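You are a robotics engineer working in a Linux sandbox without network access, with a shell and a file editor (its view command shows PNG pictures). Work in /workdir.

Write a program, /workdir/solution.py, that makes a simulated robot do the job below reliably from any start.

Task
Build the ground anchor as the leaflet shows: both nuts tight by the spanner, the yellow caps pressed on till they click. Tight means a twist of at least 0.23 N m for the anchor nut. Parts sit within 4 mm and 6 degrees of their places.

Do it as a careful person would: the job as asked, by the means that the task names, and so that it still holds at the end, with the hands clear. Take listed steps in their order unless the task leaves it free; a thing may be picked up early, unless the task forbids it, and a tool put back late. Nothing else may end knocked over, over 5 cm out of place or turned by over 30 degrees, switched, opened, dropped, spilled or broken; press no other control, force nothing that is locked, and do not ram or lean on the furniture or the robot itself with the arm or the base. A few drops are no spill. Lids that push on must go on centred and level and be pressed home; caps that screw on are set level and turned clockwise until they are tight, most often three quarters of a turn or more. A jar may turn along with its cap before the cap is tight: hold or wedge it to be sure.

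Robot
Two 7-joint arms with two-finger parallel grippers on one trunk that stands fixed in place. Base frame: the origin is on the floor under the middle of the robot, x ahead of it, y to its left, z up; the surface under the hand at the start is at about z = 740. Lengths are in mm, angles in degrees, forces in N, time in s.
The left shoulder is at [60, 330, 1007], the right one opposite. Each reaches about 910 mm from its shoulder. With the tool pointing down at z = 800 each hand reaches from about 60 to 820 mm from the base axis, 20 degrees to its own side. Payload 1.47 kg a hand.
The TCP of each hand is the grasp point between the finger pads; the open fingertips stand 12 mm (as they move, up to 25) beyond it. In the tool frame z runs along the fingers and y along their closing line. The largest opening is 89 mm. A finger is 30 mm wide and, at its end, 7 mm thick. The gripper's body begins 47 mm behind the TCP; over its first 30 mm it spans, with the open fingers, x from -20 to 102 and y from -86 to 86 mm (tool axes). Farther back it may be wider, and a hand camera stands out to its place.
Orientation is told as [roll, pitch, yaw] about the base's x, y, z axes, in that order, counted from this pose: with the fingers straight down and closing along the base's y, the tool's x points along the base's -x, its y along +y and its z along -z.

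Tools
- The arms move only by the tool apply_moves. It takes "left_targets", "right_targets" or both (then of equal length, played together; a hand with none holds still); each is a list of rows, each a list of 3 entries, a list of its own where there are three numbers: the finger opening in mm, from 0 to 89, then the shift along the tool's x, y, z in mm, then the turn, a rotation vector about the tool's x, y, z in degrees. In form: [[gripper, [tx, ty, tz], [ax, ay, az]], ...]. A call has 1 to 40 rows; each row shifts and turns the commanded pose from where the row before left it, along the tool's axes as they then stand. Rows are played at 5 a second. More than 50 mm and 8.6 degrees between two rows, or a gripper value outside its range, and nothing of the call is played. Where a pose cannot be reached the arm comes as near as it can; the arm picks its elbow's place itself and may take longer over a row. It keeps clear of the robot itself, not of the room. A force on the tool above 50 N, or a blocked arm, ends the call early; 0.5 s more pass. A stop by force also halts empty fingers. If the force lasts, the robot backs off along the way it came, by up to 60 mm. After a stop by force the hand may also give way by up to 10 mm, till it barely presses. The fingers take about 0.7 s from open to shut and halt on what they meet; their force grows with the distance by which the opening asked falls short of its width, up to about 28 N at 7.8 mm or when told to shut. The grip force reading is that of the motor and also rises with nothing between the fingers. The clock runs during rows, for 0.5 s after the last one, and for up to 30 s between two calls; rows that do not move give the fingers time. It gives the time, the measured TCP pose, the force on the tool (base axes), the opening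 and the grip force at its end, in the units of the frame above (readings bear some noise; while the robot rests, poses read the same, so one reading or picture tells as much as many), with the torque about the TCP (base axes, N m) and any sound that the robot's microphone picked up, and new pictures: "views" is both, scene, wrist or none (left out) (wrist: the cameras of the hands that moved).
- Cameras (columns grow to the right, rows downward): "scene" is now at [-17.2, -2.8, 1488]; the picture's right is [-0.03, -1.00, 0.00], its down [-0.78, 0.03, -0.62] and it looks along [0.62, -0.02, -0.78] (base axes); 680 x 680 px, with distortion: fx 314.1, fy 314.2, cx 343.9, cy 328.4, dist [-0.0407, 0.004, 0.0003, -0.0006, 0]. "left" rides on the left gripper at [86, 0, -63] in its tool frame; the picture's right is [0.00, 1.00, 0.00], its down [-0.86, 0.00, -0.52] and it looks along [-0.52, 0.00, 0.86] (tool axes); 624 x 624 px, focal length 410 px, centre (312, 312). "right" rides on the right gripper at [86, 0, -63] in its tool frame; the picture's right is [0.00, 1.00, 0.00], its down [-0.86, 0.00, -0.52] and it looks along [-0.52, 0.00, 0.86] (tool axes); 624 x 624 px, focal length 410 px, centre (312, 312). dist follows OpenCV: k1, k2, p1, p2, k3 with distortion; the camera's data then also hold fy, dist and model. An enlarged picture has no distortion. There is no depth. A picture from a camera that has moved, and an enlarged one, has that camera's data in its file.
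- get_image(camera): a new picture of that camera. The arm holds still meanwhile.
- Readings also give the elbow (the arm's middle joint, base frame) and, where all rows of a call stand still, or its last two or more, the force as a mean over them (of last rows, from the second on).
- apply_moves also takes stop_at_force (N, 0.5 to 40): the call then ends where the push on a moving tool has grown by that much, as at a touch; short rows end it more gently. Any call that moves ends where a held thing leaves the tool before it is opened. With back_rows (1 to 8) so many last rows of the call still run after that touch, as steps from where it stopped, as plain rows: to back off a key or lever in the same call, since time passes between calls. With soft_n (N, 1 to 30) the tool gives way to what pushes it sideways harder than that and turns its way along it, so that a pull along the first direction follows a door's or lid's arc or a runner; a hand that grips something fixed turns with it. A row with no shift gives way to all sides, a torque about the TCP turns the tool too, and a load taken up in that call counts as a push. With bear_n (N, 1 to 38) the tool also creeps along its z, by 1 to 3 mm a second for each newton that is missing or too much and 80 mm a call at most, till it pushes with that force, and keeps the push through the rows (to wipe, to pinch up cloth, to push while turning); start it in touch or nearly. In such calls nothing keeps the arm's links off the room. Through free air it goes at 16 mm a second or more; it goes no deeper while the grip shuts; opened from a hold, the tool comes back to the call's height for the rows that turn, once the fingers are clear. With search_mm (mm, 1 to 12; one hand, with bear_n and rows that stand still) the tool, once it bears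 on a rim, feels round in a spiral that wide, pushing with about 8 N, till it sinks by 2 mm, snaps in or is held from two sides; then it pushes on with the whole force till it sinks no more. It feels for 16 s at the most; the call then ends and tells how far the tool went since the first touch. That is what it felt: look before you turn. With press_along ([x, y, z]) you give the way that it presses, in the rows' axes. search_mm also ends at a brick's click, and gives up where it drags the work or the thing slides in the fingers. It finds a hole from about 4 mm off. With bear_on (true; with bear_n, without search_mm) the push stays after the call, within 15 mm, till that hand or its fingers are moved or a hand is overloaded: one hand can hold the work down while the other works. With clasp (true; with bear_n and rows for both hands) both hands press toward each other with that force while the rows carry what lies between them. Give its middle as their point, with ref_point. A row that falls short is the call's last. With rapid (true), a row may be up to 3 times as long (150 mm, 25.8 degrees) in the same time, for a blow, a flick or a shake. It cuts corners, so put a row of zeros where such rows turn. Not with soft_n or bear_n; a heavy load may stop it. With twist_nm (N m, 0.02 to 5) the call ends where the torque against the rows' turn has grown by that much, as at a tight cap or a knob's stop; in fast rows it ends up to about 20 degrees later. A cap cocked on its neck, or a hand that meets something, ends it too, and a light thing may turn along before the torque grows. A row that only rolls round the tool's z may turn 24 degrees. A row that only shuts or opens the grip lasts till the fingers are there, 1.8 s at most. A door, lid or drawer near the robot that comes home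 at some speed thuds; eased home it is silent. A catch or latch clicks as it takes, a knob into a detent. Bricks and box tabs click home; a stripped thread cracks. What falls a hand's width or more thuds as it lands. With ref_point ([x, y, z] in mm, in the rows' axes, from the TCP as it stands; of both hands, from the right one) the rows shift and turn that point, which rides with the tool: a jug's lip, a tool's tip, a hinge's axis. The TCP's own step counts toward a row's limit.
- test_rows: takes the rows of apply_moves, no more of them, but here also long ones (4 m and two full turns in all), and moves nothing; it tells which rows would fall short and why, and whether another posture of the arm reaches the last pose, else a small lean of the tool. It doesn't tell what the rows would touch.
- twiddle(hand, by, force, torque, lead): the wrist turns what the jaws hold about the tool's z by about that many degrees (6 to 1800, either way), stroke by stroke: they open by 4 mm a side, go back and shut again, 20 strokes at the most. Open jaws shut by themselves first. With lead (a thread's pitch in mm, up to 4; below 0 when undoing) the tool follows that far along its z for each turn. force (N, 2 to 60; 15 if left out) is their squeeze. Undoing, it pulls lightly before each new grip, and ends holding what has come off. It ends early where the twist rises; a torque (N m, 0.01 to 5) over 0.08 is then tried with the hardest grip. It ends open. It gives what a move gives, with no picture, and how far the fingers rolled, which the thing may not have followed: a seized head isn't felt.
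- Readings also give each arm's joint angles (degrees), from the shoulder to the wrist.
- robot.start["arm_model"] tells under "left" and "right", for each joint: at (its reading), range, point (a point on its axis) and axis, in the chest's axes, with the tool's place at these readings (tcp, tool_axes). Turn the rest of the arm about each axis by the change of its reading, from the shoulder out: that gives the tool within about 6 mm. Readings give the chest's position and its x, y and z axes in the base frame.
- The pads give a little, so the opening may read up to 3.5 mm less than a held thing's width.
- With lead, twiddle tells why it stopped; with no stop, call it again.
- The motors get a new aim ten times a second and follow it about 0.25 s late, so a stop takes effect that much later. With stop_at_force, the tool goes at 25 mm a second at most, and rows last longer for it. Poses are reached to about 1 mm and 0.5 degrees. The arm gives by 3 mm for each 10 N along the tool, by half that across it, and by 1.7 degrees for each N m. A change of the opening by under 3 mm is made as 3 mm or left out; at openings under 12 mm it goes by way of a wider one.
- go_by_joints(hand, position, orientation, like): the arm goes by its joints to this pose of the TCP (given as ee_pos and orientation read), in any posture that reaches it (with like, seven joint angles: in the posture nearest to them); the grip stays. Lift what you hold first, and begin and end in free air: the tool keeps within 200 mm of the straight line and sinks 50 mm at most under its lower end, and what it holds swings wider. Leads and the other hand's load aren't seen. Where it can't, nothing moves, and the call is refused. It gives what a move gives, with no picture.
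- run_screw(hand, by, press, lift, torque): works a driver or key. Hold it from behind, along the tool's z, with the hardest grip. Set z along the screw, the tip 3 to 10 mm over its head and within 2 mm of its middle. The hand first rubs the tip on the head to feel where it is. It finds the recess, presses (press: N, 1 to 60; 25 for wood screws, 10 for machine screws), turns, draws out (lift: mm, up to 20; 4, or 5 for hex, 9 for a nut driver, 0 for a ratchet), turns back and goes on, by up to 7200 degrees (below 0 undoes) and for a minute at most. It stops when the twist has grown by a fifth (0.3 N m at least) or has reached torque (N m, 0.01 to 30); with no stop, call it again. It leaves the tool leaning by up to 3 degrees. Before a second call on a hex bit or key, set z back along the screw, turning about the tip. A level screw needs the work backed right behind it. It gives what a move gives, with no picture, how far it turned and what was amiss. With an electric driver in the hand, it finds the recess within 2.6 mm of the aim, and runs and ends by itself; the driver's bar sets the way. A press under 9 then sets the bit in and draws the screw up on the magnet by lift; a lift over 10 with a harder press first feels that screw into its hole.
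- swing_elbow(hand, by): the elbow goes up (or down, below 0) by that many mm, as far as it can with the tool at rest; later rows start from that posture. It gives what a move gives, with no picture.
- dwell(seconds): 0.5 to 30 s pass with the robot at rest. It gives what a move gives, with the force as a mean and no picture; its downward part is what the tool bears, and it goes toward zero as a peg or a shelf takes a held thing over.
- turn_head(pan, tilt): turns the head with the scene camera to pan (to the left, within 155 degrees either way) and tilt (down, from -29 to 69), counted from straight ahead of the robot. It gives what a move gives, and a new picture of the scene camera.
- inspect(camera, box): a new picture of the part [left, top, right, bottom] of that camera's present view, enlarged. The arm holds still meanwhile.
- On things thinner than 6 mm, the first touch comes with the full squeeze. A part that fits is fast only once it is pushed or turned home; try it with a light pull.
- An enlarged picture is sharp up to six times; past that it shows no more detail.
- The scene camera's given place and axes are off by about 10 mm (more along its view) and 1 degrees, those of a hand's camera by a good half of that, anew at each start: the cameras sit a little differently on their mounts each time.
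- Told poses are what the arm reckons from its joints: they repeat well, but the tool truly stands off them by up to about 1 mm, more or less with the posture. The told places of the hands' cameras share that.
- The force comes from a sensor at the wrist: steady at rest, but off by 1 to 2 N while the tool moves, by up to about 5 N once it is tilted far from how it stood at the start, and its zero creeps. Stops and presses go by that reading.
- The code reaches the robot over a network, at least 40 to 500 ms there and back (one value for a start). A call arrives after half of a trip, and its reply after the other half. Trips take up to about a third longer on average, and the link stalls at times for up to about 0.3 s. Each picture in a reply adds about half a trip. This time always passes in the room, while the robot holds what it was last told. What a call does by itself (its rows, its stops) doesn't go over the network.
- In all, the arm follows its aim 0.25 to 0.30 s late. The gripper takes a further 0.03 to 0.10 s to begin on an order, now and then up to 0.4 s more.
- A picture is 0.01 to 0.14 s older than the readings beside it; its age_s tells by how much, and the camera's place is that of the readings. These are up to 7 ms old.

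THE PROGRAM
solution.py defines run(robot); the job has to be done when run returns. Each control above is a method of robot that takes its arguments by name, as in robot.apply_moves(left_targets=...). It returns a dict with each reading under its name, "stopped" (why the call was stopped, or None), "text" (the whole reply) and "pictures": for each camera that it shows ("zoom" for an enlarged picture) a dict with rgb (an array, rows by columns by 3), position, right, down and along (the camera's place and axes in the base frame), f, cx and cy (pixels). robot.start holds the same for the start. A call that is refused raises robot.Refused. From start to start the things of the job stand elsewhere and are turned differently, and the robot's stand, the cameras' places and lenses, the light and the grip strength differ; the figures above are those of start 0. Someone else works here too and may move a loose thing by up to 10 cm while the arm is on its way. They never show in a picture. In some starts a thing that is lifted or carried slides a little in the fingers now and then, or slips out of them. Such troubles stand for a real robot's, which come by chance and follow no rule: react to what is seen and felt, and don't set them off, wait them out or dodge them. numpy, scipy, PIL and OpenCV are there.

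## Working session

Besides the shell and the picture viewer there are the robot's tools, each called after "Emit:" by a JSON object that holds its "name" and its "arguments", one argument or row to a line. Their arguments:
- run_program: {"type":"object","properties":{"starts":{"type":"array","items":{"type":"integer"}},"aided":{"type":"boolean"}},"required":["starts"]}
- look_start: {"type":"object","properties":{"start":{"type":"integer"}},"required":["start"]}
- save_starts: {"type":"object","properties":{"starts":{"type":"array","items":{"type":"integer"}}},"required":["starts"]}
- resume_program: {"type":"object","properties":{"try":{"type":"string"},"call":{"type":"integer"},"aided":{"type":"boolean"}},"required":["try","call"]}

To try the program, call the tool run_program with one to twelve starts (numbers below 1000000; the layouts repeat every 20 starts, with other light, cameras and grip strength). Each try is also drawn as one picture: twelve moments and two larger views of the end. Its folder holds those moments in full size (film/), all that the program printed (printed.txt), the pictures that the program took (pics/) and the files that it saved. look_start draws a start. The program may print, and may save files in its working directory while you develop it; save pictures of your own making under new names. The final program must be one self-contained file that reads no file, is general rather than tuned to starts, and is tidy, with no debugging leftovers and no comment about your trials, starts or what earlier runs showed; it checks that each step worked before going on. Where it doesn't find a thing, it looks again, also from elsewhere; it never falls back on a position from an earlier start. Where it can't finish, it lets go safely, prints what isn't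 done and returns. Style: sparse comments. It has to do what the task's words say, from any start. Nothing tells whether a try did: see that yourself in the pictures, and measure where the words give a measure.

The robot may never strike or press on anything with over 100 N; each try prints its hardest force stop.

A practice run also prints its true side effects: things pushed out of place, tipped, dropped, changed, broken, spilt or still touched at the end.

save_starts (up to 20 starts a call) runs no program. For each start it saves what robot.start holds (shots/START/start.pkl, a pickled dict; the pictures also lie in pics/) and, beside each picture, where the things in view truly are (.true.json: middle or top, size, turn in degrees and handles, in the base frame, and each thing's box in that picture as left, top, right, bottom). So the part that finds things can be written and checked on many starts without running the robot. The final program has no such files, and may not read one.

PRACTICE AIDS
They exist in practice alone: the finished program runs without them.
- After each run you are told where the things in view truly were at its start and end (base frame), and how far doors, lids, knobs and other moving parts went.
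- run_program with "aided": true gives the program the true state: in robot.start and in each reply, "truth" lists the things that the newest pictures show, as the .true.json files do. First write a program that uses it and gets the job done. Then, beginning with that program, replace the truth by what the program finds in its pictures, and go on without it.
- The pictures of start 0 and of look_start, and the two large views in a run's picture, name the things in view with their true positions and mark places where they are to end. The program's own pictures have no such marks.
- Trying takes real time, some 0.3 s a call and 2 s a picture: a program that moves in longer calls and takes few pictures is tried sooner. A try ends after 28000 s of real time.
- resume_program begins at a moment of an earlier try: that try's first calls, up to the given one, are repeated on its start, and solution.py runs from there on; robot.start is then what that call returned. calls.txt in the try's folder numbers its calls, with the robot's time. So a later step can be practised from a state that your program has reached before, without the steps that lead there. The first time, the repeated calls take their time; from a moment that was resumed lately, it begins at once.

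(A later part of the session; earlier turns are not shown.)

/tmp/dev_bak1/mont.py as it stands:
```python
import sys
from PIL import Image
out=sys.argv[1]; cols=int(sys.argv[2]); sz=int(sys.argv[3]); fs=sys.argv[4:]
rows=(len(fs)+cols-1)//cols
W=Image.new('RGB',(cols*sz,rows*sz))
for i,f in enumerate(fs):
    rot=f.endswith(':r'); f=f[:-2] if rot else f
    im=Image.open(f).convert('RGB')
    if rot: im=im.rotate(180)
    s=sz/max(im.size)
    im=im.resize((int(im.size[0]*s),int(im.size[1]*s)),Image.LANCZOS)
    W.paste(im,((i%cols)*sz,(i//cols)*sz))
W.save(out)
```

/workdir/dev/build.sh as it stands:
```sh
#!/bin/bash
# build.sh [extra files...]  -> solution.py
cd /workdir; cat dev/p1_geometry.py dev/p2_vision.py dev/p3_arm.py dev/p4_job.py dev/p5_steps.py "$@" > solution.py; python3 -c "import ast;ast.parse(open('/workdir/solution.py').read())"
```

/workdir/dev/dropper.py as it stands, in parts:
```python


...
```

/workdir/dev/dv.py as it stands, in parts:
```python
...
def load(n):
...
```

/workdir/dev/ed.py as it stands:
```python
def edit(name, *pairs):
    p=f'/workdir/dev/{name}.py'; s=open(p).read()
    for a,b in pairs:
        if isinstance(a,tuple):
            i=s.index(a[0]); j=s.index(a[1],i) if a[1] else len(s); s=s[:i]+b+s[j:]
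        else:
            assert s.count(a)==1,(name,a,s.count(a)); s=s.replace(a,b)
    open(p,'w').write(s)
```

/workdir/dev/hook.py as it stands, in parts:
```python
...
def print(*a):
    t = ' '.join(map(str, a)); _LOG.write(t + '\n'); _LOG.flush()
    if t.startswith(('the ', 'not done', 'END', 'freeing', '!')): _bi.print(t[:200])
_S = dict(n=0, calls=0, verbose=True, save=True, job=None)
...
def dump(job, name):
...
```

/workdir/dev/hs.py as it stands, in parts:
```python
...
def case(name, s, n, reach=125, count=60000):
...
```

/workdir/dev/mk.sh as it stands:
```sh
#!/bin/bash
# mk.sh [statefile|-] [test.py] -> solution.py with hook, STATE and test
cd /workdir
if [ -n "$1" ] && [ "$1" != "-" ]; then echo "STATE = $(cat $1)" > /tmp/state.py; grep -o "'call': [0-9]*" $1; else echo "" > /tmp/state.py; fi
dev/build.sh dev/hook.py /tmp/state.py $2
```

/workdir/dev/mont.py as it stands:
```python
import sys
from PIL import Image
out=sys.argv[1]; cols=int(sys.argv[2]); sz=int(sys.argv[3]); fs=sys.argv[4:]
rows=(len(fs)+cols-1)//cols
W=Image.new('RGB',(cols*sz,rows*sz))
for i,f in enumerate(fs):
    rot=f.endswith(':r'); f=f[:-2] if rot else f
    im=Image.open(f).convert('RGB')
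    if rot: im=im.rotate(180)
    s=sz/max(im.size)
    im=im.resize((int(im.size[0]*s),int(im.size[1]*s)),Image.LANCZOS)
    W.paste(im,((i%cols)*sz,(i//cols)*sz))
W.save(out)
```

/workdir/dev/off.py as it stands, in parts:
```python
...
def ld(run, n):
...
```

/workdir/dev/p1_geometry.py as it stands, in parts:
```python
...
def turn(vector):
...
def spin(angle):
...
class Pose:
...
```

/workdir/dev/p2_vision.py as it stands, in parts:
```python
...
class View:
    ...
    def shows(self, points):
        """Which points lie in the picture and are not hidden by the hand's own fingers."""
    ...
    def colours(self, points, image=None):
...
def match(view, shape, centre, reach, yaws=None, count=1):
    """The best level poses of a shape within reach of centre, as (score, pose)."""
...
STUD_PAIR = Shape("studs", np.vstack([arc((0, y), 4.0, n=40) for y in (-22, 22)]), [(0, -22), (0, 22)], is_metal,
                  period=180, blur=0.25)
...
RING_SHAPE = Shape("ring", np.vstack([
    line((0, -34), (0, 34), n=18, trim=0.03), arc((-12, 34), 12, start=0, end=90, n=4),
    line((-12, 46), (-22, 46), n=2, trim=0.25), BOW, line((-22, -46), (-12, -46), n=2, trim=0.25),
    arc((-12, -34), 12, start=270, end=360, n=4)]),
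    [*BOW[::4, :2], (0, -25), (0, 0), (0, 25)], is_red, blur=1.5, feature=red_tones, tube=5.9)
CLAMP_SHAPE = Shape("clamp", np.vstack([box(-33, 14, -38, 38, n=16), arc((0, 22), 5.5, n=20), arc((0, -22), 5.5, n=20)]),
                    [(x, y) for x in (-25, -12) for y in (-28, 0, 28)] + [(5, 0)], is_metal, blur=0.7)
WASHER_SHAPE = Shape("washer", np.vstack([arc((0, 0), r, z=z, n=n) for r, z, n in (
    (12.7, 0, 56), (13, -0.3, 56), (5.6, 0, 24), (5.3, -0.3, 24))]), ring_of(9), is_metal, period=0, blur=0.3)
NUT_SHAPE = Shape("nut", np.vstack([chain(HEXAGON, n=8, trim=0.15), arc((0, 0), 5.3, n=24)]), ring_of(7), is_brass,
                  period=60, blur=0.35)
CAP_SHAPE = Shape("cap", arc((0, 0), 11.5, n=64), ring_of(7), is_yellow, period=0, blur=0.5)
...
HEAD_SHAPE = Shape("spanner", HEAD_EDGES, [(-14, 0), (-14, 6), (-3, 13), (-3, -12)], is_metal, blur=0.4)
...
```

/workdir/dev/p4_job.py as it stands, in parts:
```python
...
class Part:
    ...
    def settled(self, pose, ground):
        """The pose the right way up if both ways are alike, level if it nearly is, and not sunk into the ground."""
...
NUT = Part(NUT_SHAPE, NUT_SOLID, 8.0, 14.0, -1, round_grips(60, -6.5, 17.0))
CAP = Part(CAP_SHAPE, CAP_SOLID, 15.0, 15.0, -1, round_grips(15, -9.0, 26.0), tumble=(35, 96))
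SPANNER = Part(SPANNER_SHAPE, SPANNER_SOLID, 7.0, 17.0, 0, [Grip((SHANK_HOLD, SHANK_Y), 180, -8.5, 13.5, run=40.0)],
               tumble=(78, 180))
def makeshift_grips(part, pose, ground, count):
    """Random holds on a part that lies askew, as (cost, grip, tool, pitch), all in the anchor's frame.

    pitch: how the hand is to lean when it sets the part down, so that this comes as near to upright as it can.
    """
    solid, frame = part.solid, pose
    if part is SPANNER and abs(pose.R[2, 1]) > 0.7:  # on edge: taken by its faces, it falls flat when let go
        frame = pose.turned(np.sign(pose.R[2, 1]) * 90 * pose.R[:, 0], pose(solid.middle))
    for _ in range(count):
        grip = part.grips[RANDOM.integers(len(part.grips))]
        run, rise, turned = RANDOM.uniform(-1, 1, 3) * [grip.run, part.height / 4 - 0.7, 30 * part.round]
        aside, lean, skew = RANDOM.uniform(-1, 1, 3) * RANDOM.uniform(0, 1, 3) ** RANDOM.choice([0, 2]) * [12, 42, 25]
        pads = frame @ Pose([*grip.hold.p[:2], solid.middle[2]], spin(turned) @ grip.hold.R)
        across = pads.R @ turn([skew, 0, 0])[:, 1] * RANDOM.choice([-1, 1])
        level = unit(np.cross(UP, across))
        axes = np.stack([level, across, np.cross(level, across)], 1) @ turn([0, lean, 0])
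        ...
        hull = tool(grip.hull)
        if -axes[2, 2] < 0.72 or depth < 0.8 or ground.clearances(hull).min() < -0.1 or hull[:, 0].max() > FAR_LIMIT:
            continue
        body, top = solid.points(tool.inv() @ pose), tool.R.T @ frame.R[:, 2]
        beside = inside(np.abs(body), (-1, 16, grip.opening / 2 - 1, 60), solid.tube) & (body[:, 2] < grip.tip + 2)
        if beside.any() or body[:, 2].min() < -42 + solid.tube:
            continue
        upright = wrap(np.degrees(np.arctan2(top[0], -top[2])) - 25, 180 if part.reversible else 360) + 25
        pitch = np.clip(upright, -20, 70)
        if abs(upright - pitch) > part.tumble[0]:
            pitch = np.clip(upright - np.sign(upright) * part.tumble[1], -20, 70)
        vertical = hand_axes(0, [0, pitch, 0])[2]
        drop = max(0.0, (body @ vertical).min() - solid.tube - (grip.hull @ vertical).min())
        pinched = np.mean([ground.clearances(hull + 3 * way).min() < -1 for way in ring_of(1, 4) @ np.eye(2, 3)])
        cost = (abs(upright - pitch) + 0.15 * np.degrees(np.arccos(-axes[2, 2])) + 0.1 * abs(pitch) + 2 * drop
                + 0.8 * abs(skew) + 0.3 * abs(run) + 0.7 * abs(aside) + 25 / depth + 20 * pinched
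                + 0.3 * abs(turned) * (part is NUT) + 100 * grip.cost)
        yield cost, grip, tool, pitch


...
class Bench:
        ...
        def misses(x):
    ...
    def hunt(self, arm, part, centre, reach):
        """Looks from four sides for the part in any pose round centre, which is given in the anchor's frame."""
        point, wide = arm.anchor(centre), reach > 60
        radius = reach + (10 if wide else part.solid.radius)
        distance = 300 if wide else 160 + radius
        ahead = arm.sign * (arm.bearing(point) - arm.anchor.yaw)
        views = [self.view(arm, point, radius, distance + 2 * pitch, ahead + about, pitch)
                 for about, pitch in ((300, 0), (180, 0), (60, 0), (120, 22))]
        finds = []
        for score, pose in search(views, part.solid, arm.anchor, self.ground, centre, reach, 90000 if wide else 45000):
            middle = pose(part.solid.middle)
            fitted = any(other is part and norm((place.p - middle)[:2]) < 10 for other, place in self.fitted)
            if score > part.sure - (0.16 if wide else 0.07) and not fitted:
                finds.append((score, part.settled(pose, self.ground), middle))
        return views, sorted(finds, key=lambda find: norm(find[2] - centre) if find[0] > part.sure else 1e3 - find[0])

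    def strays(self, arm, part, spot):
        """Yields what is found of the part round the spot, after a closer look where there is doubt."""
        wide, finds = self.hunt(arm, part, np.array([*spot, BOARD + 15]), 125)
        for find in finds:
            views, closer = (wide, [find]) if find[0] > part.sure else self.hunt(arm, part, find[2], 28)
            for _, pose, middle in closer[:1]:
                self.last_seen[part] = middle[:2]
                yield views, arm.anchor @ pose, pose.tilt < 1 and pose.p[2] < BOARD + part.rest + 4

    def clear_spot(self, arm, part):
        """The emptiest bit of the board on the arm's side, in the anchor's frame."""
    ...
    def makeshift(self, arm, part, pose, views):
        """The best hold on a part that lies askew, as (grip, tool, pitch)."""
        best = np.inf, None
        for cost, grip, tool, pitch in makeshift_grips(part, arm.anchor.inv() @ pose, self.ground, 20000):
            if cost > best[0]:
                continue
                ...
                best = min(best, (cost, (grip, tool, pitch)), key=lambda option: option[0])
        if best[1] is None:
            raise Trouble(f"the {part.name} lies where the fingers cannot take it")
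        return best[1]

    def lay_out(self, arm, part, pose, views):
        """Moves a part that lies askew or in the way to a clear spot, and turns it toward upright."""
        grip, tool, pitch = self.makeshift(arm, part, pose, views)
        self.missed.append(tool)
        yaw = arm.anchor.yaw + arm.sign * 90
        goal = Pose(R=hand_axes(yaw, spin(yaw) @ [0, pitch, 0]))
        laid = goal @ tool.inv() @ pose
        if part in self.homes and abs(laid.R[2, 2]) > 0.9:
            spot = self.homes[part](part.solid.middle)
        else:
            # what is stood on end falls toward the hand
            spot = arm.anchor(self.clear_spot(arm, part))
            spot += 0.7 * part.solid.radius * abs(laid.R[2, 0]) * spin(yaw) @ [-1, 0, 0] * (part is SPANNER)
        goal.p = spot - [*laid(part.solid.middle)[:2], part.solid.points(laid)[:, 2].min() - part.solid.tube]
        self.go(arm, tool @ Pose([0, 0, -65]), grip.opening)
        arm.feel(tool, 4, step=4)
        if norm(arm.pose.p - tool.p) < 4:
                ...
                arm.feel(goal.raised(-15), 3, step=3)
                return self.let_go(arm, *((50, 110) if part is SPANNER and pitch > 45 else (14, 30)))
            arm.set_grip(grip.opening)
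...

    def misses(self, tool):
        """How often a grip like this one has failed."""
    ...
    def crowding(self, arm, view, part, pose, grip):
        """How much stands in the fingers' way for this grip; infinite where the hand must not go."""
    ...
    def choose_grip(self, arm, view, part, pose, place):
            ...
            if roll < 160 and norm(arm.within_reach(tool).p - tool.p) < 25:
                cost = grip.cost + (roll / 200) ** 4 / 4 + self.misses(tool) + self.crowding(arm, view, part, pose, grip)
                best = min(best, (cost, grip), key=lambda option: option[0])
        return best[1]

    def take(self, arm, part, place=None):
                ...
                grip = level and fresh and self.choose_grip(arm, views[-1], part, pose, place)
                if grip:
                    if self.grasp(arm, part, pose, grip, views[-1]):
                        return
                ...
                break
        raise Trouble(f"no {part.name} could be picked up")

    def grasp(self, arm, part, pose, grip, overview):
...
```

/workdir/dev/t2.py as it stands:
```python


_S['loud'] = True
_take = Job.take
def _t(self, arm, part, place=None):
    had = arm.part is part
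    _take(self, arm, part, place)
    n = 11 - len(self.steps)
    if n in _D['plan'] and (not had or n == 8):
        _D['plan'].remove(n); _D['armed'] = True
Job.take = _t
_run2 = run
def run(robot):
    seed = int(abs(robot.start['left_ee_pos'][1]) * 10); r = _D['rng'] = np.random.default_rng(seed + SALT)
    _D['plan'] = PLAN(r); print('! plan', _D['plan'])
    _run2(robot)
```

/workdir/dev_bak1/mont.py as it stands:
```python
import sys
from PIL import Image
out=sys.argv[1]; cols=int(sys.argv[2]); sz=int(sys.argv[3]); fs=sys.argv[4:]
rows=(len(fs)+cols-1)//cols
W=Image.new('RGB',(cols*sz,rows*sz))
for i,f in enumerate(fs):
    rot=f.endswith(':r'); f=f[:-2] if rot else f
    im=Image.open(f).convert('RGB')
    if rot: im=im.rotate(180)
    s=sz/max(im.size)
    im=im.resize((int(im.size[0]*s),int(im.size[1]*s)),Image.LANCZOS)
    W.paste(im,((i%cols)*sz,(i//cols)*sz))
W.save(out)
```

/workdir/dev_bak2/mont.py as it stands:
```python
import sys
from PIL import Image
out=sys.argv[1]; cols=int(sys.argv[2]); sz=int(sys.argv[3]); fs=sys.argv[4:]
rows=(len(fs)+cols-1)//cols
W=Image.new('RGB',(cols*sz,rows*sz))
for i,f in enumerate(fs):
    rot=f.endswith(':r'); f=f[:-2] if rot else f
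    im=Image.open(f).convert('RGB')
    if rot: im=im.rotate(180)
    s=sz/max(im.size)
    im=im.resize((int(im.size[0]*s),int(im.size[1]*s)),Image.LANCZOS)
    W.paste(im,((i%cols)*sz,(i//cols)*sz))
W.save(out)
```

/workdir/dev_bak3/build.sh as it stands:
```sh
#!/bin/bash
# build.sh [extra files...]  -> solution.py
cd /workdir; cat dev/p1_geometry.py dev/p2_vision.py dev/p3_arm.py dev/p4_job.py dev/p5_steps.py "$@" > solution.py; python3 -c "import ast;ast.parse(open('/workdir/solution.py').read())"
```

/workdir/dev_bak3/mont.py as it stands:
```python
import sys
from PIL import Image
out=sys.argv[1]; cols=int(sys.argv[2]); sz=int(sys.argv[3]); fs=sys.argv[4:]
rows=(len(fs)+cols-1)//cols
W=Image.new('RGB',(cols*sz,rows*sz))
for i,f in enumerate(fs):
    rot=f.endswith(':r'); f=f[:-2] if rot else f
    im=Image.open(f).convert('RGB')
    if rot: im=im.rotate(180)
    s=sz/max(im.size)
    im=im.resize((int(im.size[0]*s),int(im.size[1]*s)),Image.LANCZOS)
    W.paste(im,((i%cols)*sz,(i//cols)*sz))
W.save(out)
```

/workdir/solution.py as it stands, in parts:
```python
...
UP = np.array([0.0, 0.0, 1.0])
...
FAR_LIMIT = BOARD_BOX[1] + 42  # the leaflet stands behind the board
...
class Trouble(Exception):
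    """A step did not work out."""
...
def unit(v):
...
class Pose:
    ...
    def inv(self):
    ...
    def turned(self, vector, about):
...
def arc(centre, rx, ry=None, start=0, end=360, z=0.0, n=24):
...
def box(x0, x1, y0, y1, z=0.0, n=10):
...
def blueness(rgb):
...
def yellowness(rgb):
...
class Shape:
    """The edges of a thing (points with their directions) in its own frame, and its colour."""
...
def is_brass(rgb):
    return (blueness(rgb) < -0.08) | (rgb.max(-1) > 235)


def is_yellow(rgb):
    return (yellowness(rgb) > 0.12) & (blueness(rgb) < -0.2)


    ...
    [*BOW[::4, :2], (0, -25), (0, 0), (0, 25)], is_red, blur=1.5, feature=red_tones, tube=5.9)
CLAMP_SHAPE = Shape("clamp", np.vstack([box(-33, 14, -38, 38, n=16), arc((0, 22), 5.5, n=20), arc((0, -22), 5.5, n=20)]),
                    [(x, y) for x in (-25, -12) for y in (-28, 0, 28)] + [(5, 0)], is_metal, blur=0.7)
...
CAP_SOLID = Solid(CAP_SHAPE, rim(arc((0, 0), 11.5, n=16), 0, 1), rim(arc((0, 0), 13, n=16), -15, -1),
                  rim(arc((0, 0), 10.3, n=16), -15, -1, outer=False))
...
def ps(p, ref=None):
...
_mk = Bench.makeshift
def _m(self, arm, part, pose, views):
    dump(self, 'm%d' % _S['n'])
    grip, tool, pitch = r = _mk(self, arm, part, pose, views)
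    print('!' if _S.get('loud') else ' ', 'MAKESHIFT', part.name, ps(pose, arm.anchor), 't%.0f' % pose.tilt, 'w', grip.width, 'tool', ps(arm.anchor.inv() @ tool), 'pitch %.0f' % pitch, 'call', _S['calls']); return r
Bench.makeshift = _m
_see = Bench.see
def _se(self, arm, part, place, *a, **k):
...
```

View /tmp/m.png

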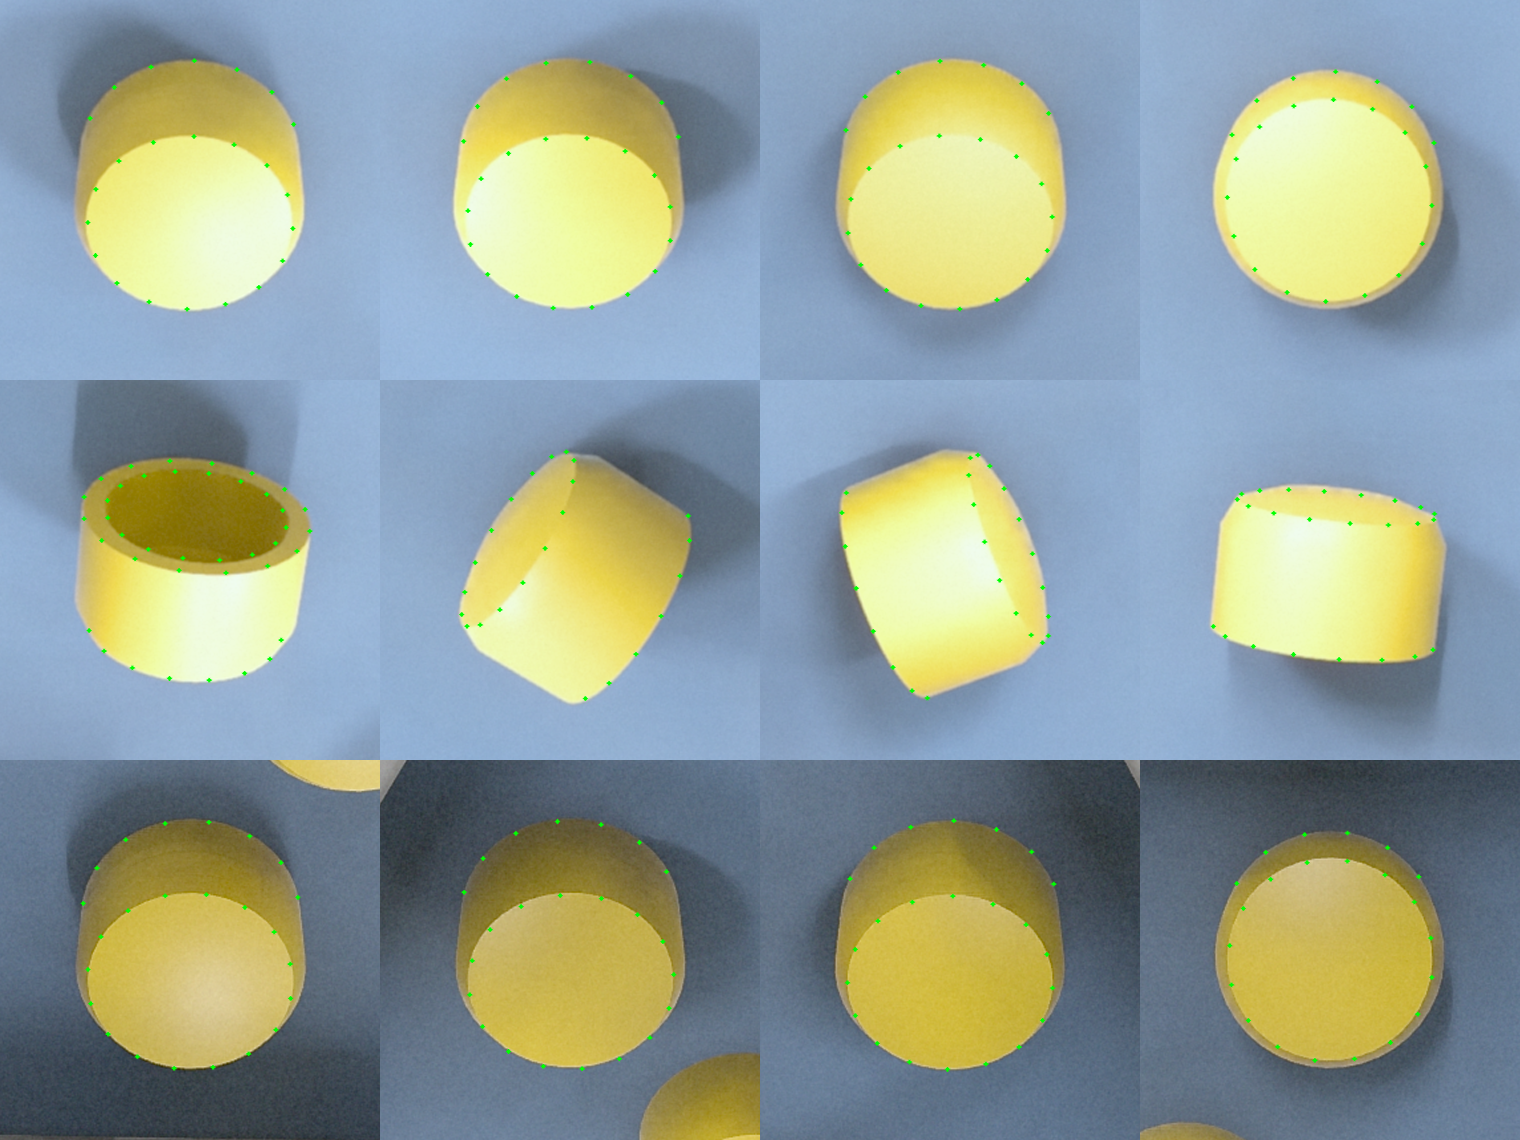

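```bash
cd /workdir; cat > /tmp/t5.py <<'E'
exec(open('dev/off.py').read())
import glob,re,os
SH=dict(cap=CAP_SHAPE,nut=NUT_SHAPE,washer=WASHER_SHAPE,clamp=CLAMP_SHAPE,ring=RING_SHAPE,spanner=HEAD_SHAPE,studs=STUD_PAIR)
D={k:[] for k in SH}
for f in sorted(glob.glob('runs/02[3-9]*/log.txt')+glob.glob('runs/018*/log.txt')):
    run=f.split('/')[1]
    for l in open(f):
        m=re.match(r'    v(\d+) (\w+) \[(\S+) (\S+) (\S+) \| (\S+) (\S+) y(\S+)\] sup (\S+)',l)
        if m and float(m[9])>0.7 and os.path.exists(f'runs/{run}/v{int(m[1]):03d}.pkl'):
            v=ld(run,int(m[1])); sh=SH[m[2]]
            p=Pose([float(m[k]) for k in (3,4,5)], turn([float(m[6]),float(m[7]),0])@spin(float(m[8])))
            P=p(sh.patches); P=P[v.shows(P)]
            if len(P): D[m[2]].append((np.median(v.colours(P),0),run,int(m[1]),float(m[9])))
pickle.dump(D,open('/tmp/cols.pkl','wb'))
for k,d in D.items():
    c=np.array([x[0] for x in d]); print(k,len(d),'fail',(~SH[k].colour(c)).sum())
    for n,fn in (('blue',blueness),('yel',yellowness),('red',redness),('max',lambda c:c.max(-1))): print('   ',n,np.quantile(fn(c),[0,.01,.05,.5,.95,.99,1]))
    for x in [x for x in d if not SH[k].colour(x[0])][:8]: print('     ',x[0].round(),x[1:])
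E
python3 /tmp/t5.py
```

```text
cap 366 fail 5
    blue [-0.43 -0.43 -0.39 -0.36 -0.32 -0.1  -0.09]
    yel [0.02 0.04 0.18 0.21 0.26 0.28 0.3 ]
    red [-0.3  -0.28 -0.26 -0.21 -0.18 -0.04 -0.02]
    max [ 99.53 105.74 118.14 168.33 236.71 240.9  247.56]
      [115. 108.  87.] ('026_start21', 111, 0.72)
      [128. 115.  93.] ('026_start29', 97, 0.84)
      [129. 116.  96.] ('026_start29', 140, 0.85)
      [118. 106.  86.] ('026_start29', 271, 0.83)
      [108.  96.  77.] ('026_start29', 350, 0.82)
nut 699 fail 3
    blue [-0.26 -0.24 -0.22 -0.17 -0.14  0.02  0.07]
    yel [-0.07 -0.02  0.09  0.1   0.11  0.11  0.12]
    red [-0.12 -0.11 -0.11 -0.1  -0.09 -0.05 -0.02]
    max [ 86.23  95.31 104.4  145.87 207.93 247.58 283.1 ]
      [224. 231. 216.] ('023_start20', 53, 0.94)
      [213. 229. 227.] ('024_start37', 39, 0.99)
      [225. 230. 179.] ('026_start20', 79, 0.89)
washer 334 fail 0
    blue [-0.01 -0.01 -0.    0.02  0.03  0.05  0.06]
    yel [-0.06 -0.05 -0.03 -0.02 -0.    0.    0.01]
    red [-0.06 -0.05 -0.03 -0.02 -0.    0.    0.  ]
    max [ 98.76 106.   112.13 140.28 176.67 195.89 283.04]
clamp 250 fail 0
    blue [-0.03 -0.02 -0.01  0.01  0.03  0.04  0.05]
    yel [-0.05 -0.04 -0.03 -0.02 -0.    0.01  0.02]
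    red [-0.05 -0.04 -0.03 -0.01  0.    0.01  0.02]
    max [ 24.18  26.68  29.91  63.93  97.51 111.58 129.83]
ring 355 fail 0
    blue [-0.53 -0.45 -0.43 -0.34 -0.17 -0.15 -0.14]
    yel [-0.45 -0.4  -0.39 -0.32 -0.18 -0.16 -0.15]
    red [0.14 0.15 0.17 0.32 0.39 0.4  0.45]
    max [ 89.    90.25  98.99 147.29 189.94 219.25 225.68]
spanner 378 fail 0
    blue [-0.02 -0.01 -0.01  0.01  0.02  0.03  0.04]
    yel [-0.04 -0.03 -0.02 -0.01  0.01  0.01  0.02]
    red [-0.04 -0.03 -0.02 -0.02 -0.01 -0.01 -0.01]
    max [ 99.91 108.89 117.94 144.04 182.84 210.3  212.53]
studs 128 fail 0
    blue [-0.01 -0.01 -0.01  0.02  0.05  0.06  0.07]
    yel [-0.07 -0.06 -0.05 -0.02  0.    0.01  0.01]
    red [-0.07 -0.06 -0.05 -0.02 -0.   -0.    0.  ]
    max [ 58.76  68.8   84.18 124.52 176.7  181.17 191.65]
```

```bash
cd /workdir; python3 dev/mont.py /tmp/m.png 4 400 runs/026_start21/o111.jpg runs/026_start29/o097.jpg runs/026_start29/o140.jpg runs/026_start29/o271.jpg runs/023_start20/o053.jpg runs/024_start37/o039.jpg runs/026_start20/o079.jpg runs/026_start29/o350.jpg; grep -n -A1 -E "^    v(97|140|271) " runs/026_start29/log.txt | cut -c1-140;  grep -A3 -E "^    v39 " runs/024_start37/log.txt | cut -c1-140
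```

```text
331:    v97 cap [439.02 48.46 832.80 | -0.4 -1.3 y0.0] sup 0.84 col False tool [-9.99 -1.89 -72.22 | 0.5 -1.3 y39.8]
332:    v97 cap [441.57 41.83 828.95 | -0.7 2.2 y0.0] sup 0.21 col False tool [-3.78 -5.36 -76.06 | -1.9 1.2 y39.8]
333-  SEE cap None
--
476:    v140 cap [438.88 48.27 832.30 | -0.4 -1.1 y0.0] sup 0.85 col False tool [-10.37 -2.24 -72.50 | 0.4 -1.1 y39.9]
477:    v140 cap [442.56 42.78 829.17 | -1.9 -0.2 y0.0] sup 0.13 col False tool [-4.03 -4.09 -75.63 | -1.3 -1.3 y39.9]
478-  SEE cap None
--
906:    v271 cap [439.02 5.29 832.39 | -0.5 -0.7 y0.0] sup 0.83 col False tool [-10.75 -1.19 -71.25 | 0.0 -0.5 y40.3]
907:    v271 cap [441.64 -2.12 827.67 | 0.7 0.1 y0.0] sup 0.24 col False tool [-3.98 -5.16 -76.01 | 0.5 0.9 y40.3]
908-  SEE cap None
    v39 nut [410.70 -215.26 765.80 | 0.1 0.0 y0.0] sup 0.99 col False tool [-0.96 0.32 -46.70 | -0.0 -0.2 y-120.8]
    v39 nut [413.05 -219.39 765.66 | -0.1 -0.0 y-0.4] sup 0.31 col True tool [-5.71 0.42 -46.85 | 0.1 -0.0 y-121.2]
  #117 t248.1 r apply p[415.0 -189.0 998.0] o[0.0 22.4 -89.9] F[0.4 0.1 0.0] T[-0.02 0.06 0.03] w88.8/0.0 E[5 -370 1297] J[26 -23 -14 137 19
    v40 nut [416.19 -87.59 767.93 | 0.1 -0.0 y42.1] sup 0.67 col True
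    v40 nut [410.28 -213.99 767.49 | -0.1 -0.0 y-0.0] sup 0.96 col True
```

View /tmp/m.png

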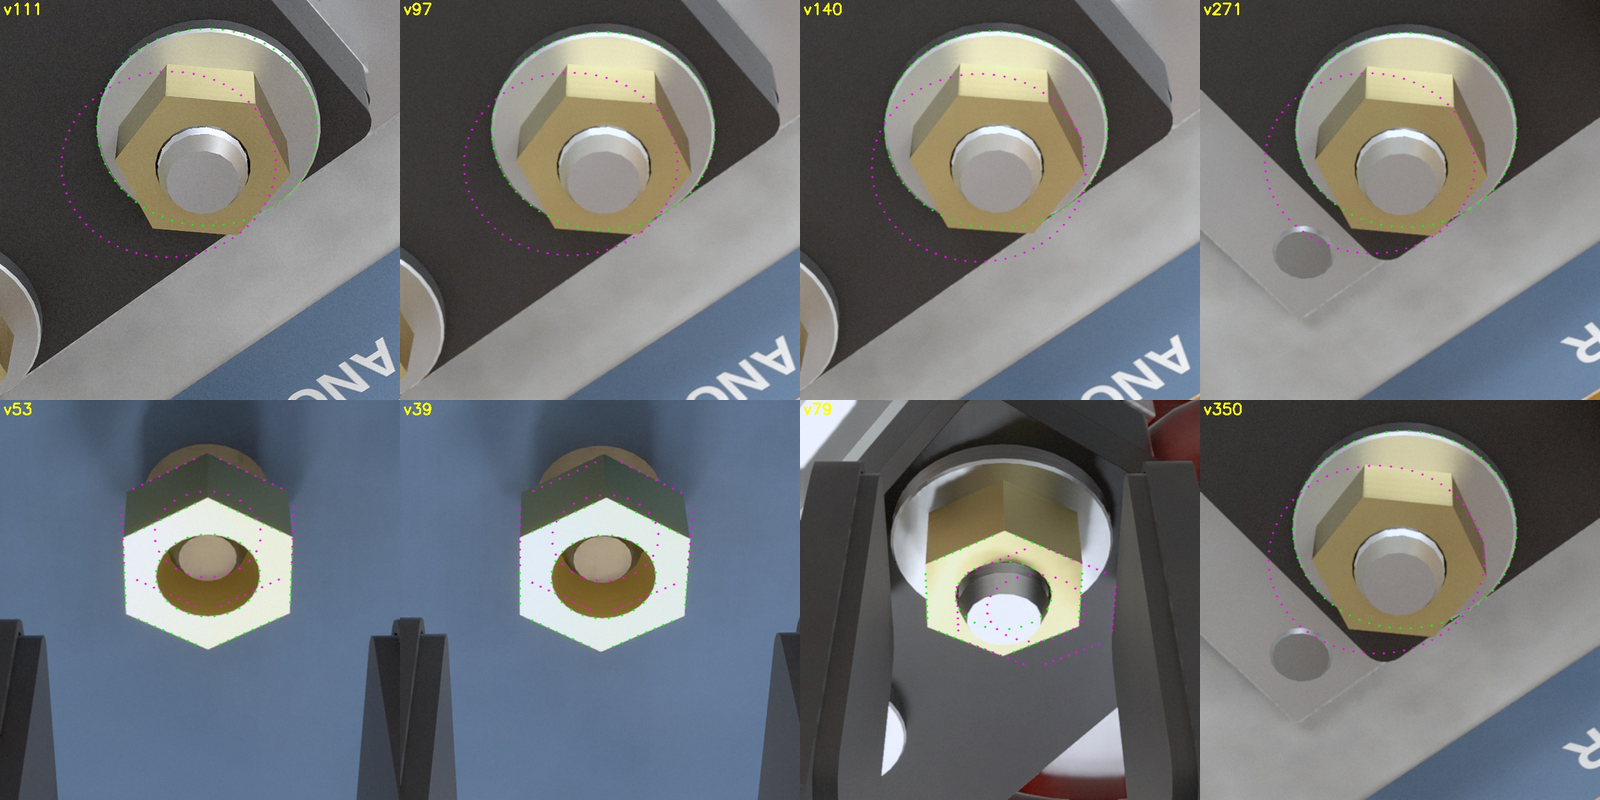

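```bash
cd /workdir; cat > /tmp/e.py <<'E'
exec(open('/workdir/dev/ed.py').read())
edit('p2_vision',
 ("(rgb.max(-1) > 235)", "(rgb.max(-1) > 205)"),
 ("(yellowness(rgb) > 0.12) & (blueness(rgb) < -0.2)", "(yellowness(rgb) > np.where(rgb.max(-1) > 215, 0.06, 0.125)) & (blueness(rgb) < -0.06)"),
 ('''CLAMP_SHAPE = Shape("clamp", np.vstack([box(-33, 14, -38, 38, n=16), arc((0, 22), 5.5, n=20), arc((0, -22), 5.5, n=20)]),''',
  '''CLAMP_SHAPE = Shape("clamp", np.vstack([box(-33, 14, -38, 38, n=16), *(arc((0, y), 5.5, n=20) for y in (-22, 22))]),'''),
)
edit('p4_job',
 ("tumble=(35, 96)", "tumble=(35, 86)"),
 ("frame = pose.turned(np.sign(pose.R[2, 1]) * 90 * pose.R[:, 0], pose(solid.middle))", "frame = pose.turned(-np.sign(pose.R[2, 1]) * 90 * pose.R[:, 0], pose(solid.middle))"),
 ("  # on edge: taken by its faces, it falls flat when let go", "  # on edge it is taken by its faces"),
 ('''        pitch = np.clip(upright, -20, 70)
        if abs(upright - pitch) > part.tumble[0]:
            pitch = np.clip(upright - np.sign(upright) * part.tumble[1], -20, 70)
''', '''        pitch = np.clip(upright, -20, 70)
        tilt = abs(upright - pitch)
        if tilt > part.tumble[0]:
            pitch = np.clip(upright - np.sign(upright) * part.tumble[1], -20, 70)
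            tilt = part.tumble[1] + 4 * abs(abs(upright - pitch) - part.tumble[1])
'''),
 ("cost = (abs(upright - pitch) + 0.15", "cost = (tilt + 0.15"),
 ("if score > part.sure - (0.16 if wide else 0.07) and not fitted:", "if score > part.sure - (0.17 if wide else 0.1) and middle[0] < FAR_LIMIT - 14 and not fitted:"),
 ('''            for _, pose, middle in closer[:1]:
                self.last_seen[part] = middle[:2]
''', '''            for _, pose, _ in closer[:1]:
'''),
 ('"""The best hold on a part that lies askew, as (grip, tool, pitch)."""', '"""The best hold on a part that lies askew, as (grip, tool, pitch), or None."""'),
 ('''        if best[1] is None:
            raise Trouble(f"the {part.name} lies where the fingers cannot take it")
''', ''),
 ("    def lay_out(self, arm, part, pose, views):", "    def lay_out(self, arm, part, pose, grip, tool, pitch):"),
 ('''        grip, tool, pitch = self.makeshift(arm, part, pose, views)
''', ''),
 (("        laid = goal @ tool.inv() @ pose\n", "        goal.p = spot"), '''        laid = goal @ tool.inv() @ pose
        if part is SPANNER and abs(laid.R[2, 1]) > 0.7:
            goal = goal.turned(25 * unit(np.cross(laid.R[:, 2], UP)), goal.p)
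            laid = goal @ tool.inv() @ pose
        on_end = part is SPANNER and abs(laid.R[2, 0]) > 0.5
        if part in self.homes and abs(laid.R[2, 2]) > 0.9:
            spot = self.homes[part](part.solid.middle)
        else:  # what is stood on end falls toward the hand
            spot = arm.anchor(self.clear_spot(arm, part)) - 60 * on_end * spin(yaw)[:, 0]
'''),
 ("*((50, 110) if part is SPANNER and pitch > 45 else (14, 30)))", "*((50, 110) if on_end else (14, 30)))"),
 ('''                cost = grip.cost + (roll / 200) ** 4 / 4 + self.misses(tool) + self.crowding(arm, view, part, pose, grip)
''', '''                cost = grip.cost + (roll / 200) ** 4 / 4 + self.misses(tool)
                cost += self.crowding(arm, view, part, pose, grip)
'''),
 (("                if grip:\n                    if self.grasp", '        raise Trouble(f"no {part.name}'), '''                makeshift = not grip and len(views) > 1 and self.makeshift(arm, part, pose, views)
                if grip or makeshift:
                    break
            else:
                break
            if len(views) > 1:
                self.last_seen[part] = (arm.anchor.inv() @ pose)(part.solid.middle)[:2]
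            if makeshift:
                self.lay_out(arm, part, pose, *makeshift)
            elif self.grasp(arm, part, pose, grip, views[-1]):
                return
            else:
                failed.append(pose.p)
                self.missed.append(pose @ grip.hold)
'''),
)
edit('hook', ("    grip, tool, pitch = r = _mk(self, arm, part, pose, views)\n", "    r = _mk(self, arm, part, pose, views)\n    if r is None: return print('! NO MAKESHIFT', part.name, ps(pose, arm.anchor))\n    grip, tool, pitch = r\n"))
E
python3 /tmp/e.py; dev/build.sh; awk 'length>120' solution.py; sed -n '/def lay_out/,/def misses/p;/def take/,/def grasp/p' dev/p4_job.py
cat > /tmp/t6.py <<'E'
exec(open('dev/hs.py').read().split("if __name__")[0])
for r,n in (('028_start29',41),('028_start29',53),('028_start29',58)): case('cap',r,n,28 if n<58 else 125,45000)
V,A,f=case('spanner','026_start25',110,28,45000)
pose=SPANNER.settled(f[0][1],G)
for c,g,t,p in sorted(makeshift_grips(SPANNER,pose,G,5000),key=lambda x:x[0])[:3]: print(round(c),ps(t),p)
pose=Pose([20,-140,-41.7],turn([180,0,0]))
for c,g,t,p in sorted(makeshift_grips(CAP,pose,G,8000),key=lambda x:x[0])[:3]: print(round(c),ps(t),p, (t.inv()@pose)(CAP_SOLID.middle))
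E
python3 /tmp/t6.py
```

```text
    def lay_out(self, arm, part, pose, grip, tool, pitch):
        """Moves a part that lies askew or in the way to a clear spot, and turns it toward upright."""
        self.missed.append(tool)
        yaw = arm.anchor.yaw + arm.sign * 90
        goal = Pose(R=hand_axes(yaw, spin(yaw) @ [0, pitch, 0]))
        laid = goal @ tool.inv() @ pose
        if part is SPANNER and abs(laid.R[2, 1]) > 0.7:
            goal = goal.turned(25 * unit(np.cross(laid.R[:, 2], UP)), goal.p)
            laid = goal @ tool.inv() @ pose
        on_end = part is SPANNER and abs(laid.R[2, 0]) > 0.5
        if part in self.homes and abs(laid.R[2, 2]) > 0.9:
            spot = self.homes[part](part.solid.middle)
        else:  # what is stood on end falls toward the hand
            spot = arm.anchor(self.clear_spot(arm, part)) - 60 * on_end * spin(yaw)[:, 0]
        goal.p = spot - [*laid(part.solid.middle)[:2], part.solid.points(laid)[:, 2].min() - part.solid.tube]
        self.go(arm, tool @ Pose([0, 0, -65]), grip.opening)
        arm.feel(tool, 4, step=4)
        if norm(arm.pose.p - tool.p) < 4:
            arm.set_grip(0)
            held = arm.pose.inv() @ pose
            if arm.width > 1.5 and arm.feel(arm.aim.raised(20), 12, step=4):
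                arm.part, arm.held, arm.origin = part, held, pose
                arm.rise(90)
                self.go(arm, goal.raised(140))
                arm.move(goal.raised(30))
                arm.feel(goal.raised(-15), 3, step=3)
                return self.let_go(arm, *((50, 110) if on_end else (14, 30)))
            arm.set_grip(grip.opening)
        arm.move(arm.aim @ Pose([0, 0, -65]), step=10)

    def misses(self, tool):
    def take(self, arm, part, place=None):
        """Picks the part up, with a grip that also suits the place where it is to go."""
        if arm.part is part:
            return
        failed = []
        for _ in range(10):
            for views, pose, level in self.candidates(arm, part):
                fresh = sum(norm(pose.p - point) < 10 for point in failed) < 2
                grip = level and fresh and self.choose_grip(arm, views[-1], part, pose, place)
                makeshift = not grip and len(views) > 1 and self.makeshift(arm, part, pose, views)
                if grip or makeshift:
                    break
            else:
                break
            if len(views) > 1:
                self.last_seen[part] = (arm.anchor.inv() @ pose)(part.solid.middle)[:2]
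            if makeshift:
                self.lay_out(arm, part, pose, *makeshift)
            elif self.grasp(arm, part, pose, grip, views[-1]):
                return
            else:
                failed.append(pose.p)
                self.missed.append(pose @ grip.hold)
        raise Trouble(f"no {part.name} could be picked up")

    def grasp(self, arm, part, pose, grip, overview):
cap 028_start29 t4 0.87 [ -55. -223.  -35.] tilt 1 ; 0.54 [ -54. -224.  -19.] tilt 71
cap 028_start29 t3 0.87 [ -78. -155.  -29.] tilt 89 ; 0.55 [ -73. -156.  -20.] tilt 93
cap 028_start29 t3 0.74 [ -55. -223.  -35.] tilt 1 ; 0.74 [-114. -262.  -35.] tilt 1 ; 0.67 [-207. -161.  -42.] tilt 77 ; 0.66 [-207. -179.  -41.] tilt 78
spanner 026_start25 t5 0.67 [-116.  -19.  -20.] tilt 88
3 [-114.01 -20.60 -9.28 | -0.4 1.5 y116.4] -6.658150473449808
3 [-114.48 -19.78 -7.65 | -1.5 0.4 y116.5] -5.095564069936074
3 [-113.87 -20.77 -7.45 | -4.2 -0.4 y116.5] -2.3405583095974976
108 [22.61 -149.47 -12.44 | 25.8 7.1 y105.3] 67.23133988933108 [ 1.03 -0.   23.85]
109 [21.04 -148.75 -12.44 | 26.6 3.2 y96.9] 67.17573866622001 [ 1.96  0.   23.4 ]
109 [10.91 -140.20 -12.29 | 0.5 -23.6 y3.0] 70.0 [ 0.45  0.03 23.72]
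```

```bash
cd /workdir; python3 - <<'E'
import pickle, numpy as np
D=pickle.load(open('/tmp/cols.pkl','rb')); c=np.array([x[0] for x in D['cap']]); print(np.quantile(c[:,1]/c[:,0],[0,.01,.5,1]))
exec(open('/workdir/dev/ed.py').read())
edit('p2_vision', ("    return (yellowness(rgb) > np.where(rgb.max(-1) > 215, 0.06, 0.125)) & (blueness(rgb) < -0.06)",
"    washed_out = (rgb[..., 1] > 215) & (rgb[..., 1] > 0.9 * rgb[..., 0])\n    return (yellowness(rgb) > np.where(washed_out, 0.06, 0.125)) & (blueness(rgb) < np.where(washed_out, -0.06, -0.2))"))
E
python3 /tmp/t6.py | head -3; sed -i "s/^_S\['loud'\] = True/_S['loud'] = False/" dev/t2.py; sed -i "s/'freeing', '!'))/'freeing', '! NO', '! HUNT', '! MAKE')) and 'forced' not in t/" dev/hook.py; (cat dev/dropper.py dev/t2.py; echo "SALT=2; PLAN=lambda r: [int(r.choice([0,1,2,3])), int(r.choice([4,5])), int(r.choice([6,8])), 9, 10]") > /tmp/t.py; dev/mk.sh - /tmp/t.py
```

```text
[0.80864954 0.81030551 0.83711529 0.9532935 ]
cap 028_start29 t4 0.87 [ -55. -223.  -35.] tilt 1 ; 0.54 [ -54. -222.  -25.] tilt 56
cap 028_start29 t4 0.87 [ -78. -155.  -29.] tilt 89
cap 028_start29 t3 0.74 [-114. -262.  -35.] tilt 1 ; 0.73 [ -55. -223.  -35.] tilt 2
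Traceback (most recent call last):
  File "/tmp/t6.py", line 3, in <module>
    V,A,f=case('spanner','026_start25',110,28,45000)
          ~~~~^^^^^^^^^^^^^^^^^^^^^^^^^^^^^^^^^^^^^^
  File "<string>", line 20, in case
BrokenPipeError: [Errno 32] Broken pipe
Exception ignored on flushing sys.stdout:
BrokenPipeError: [Errno 32] Broken pipe
```

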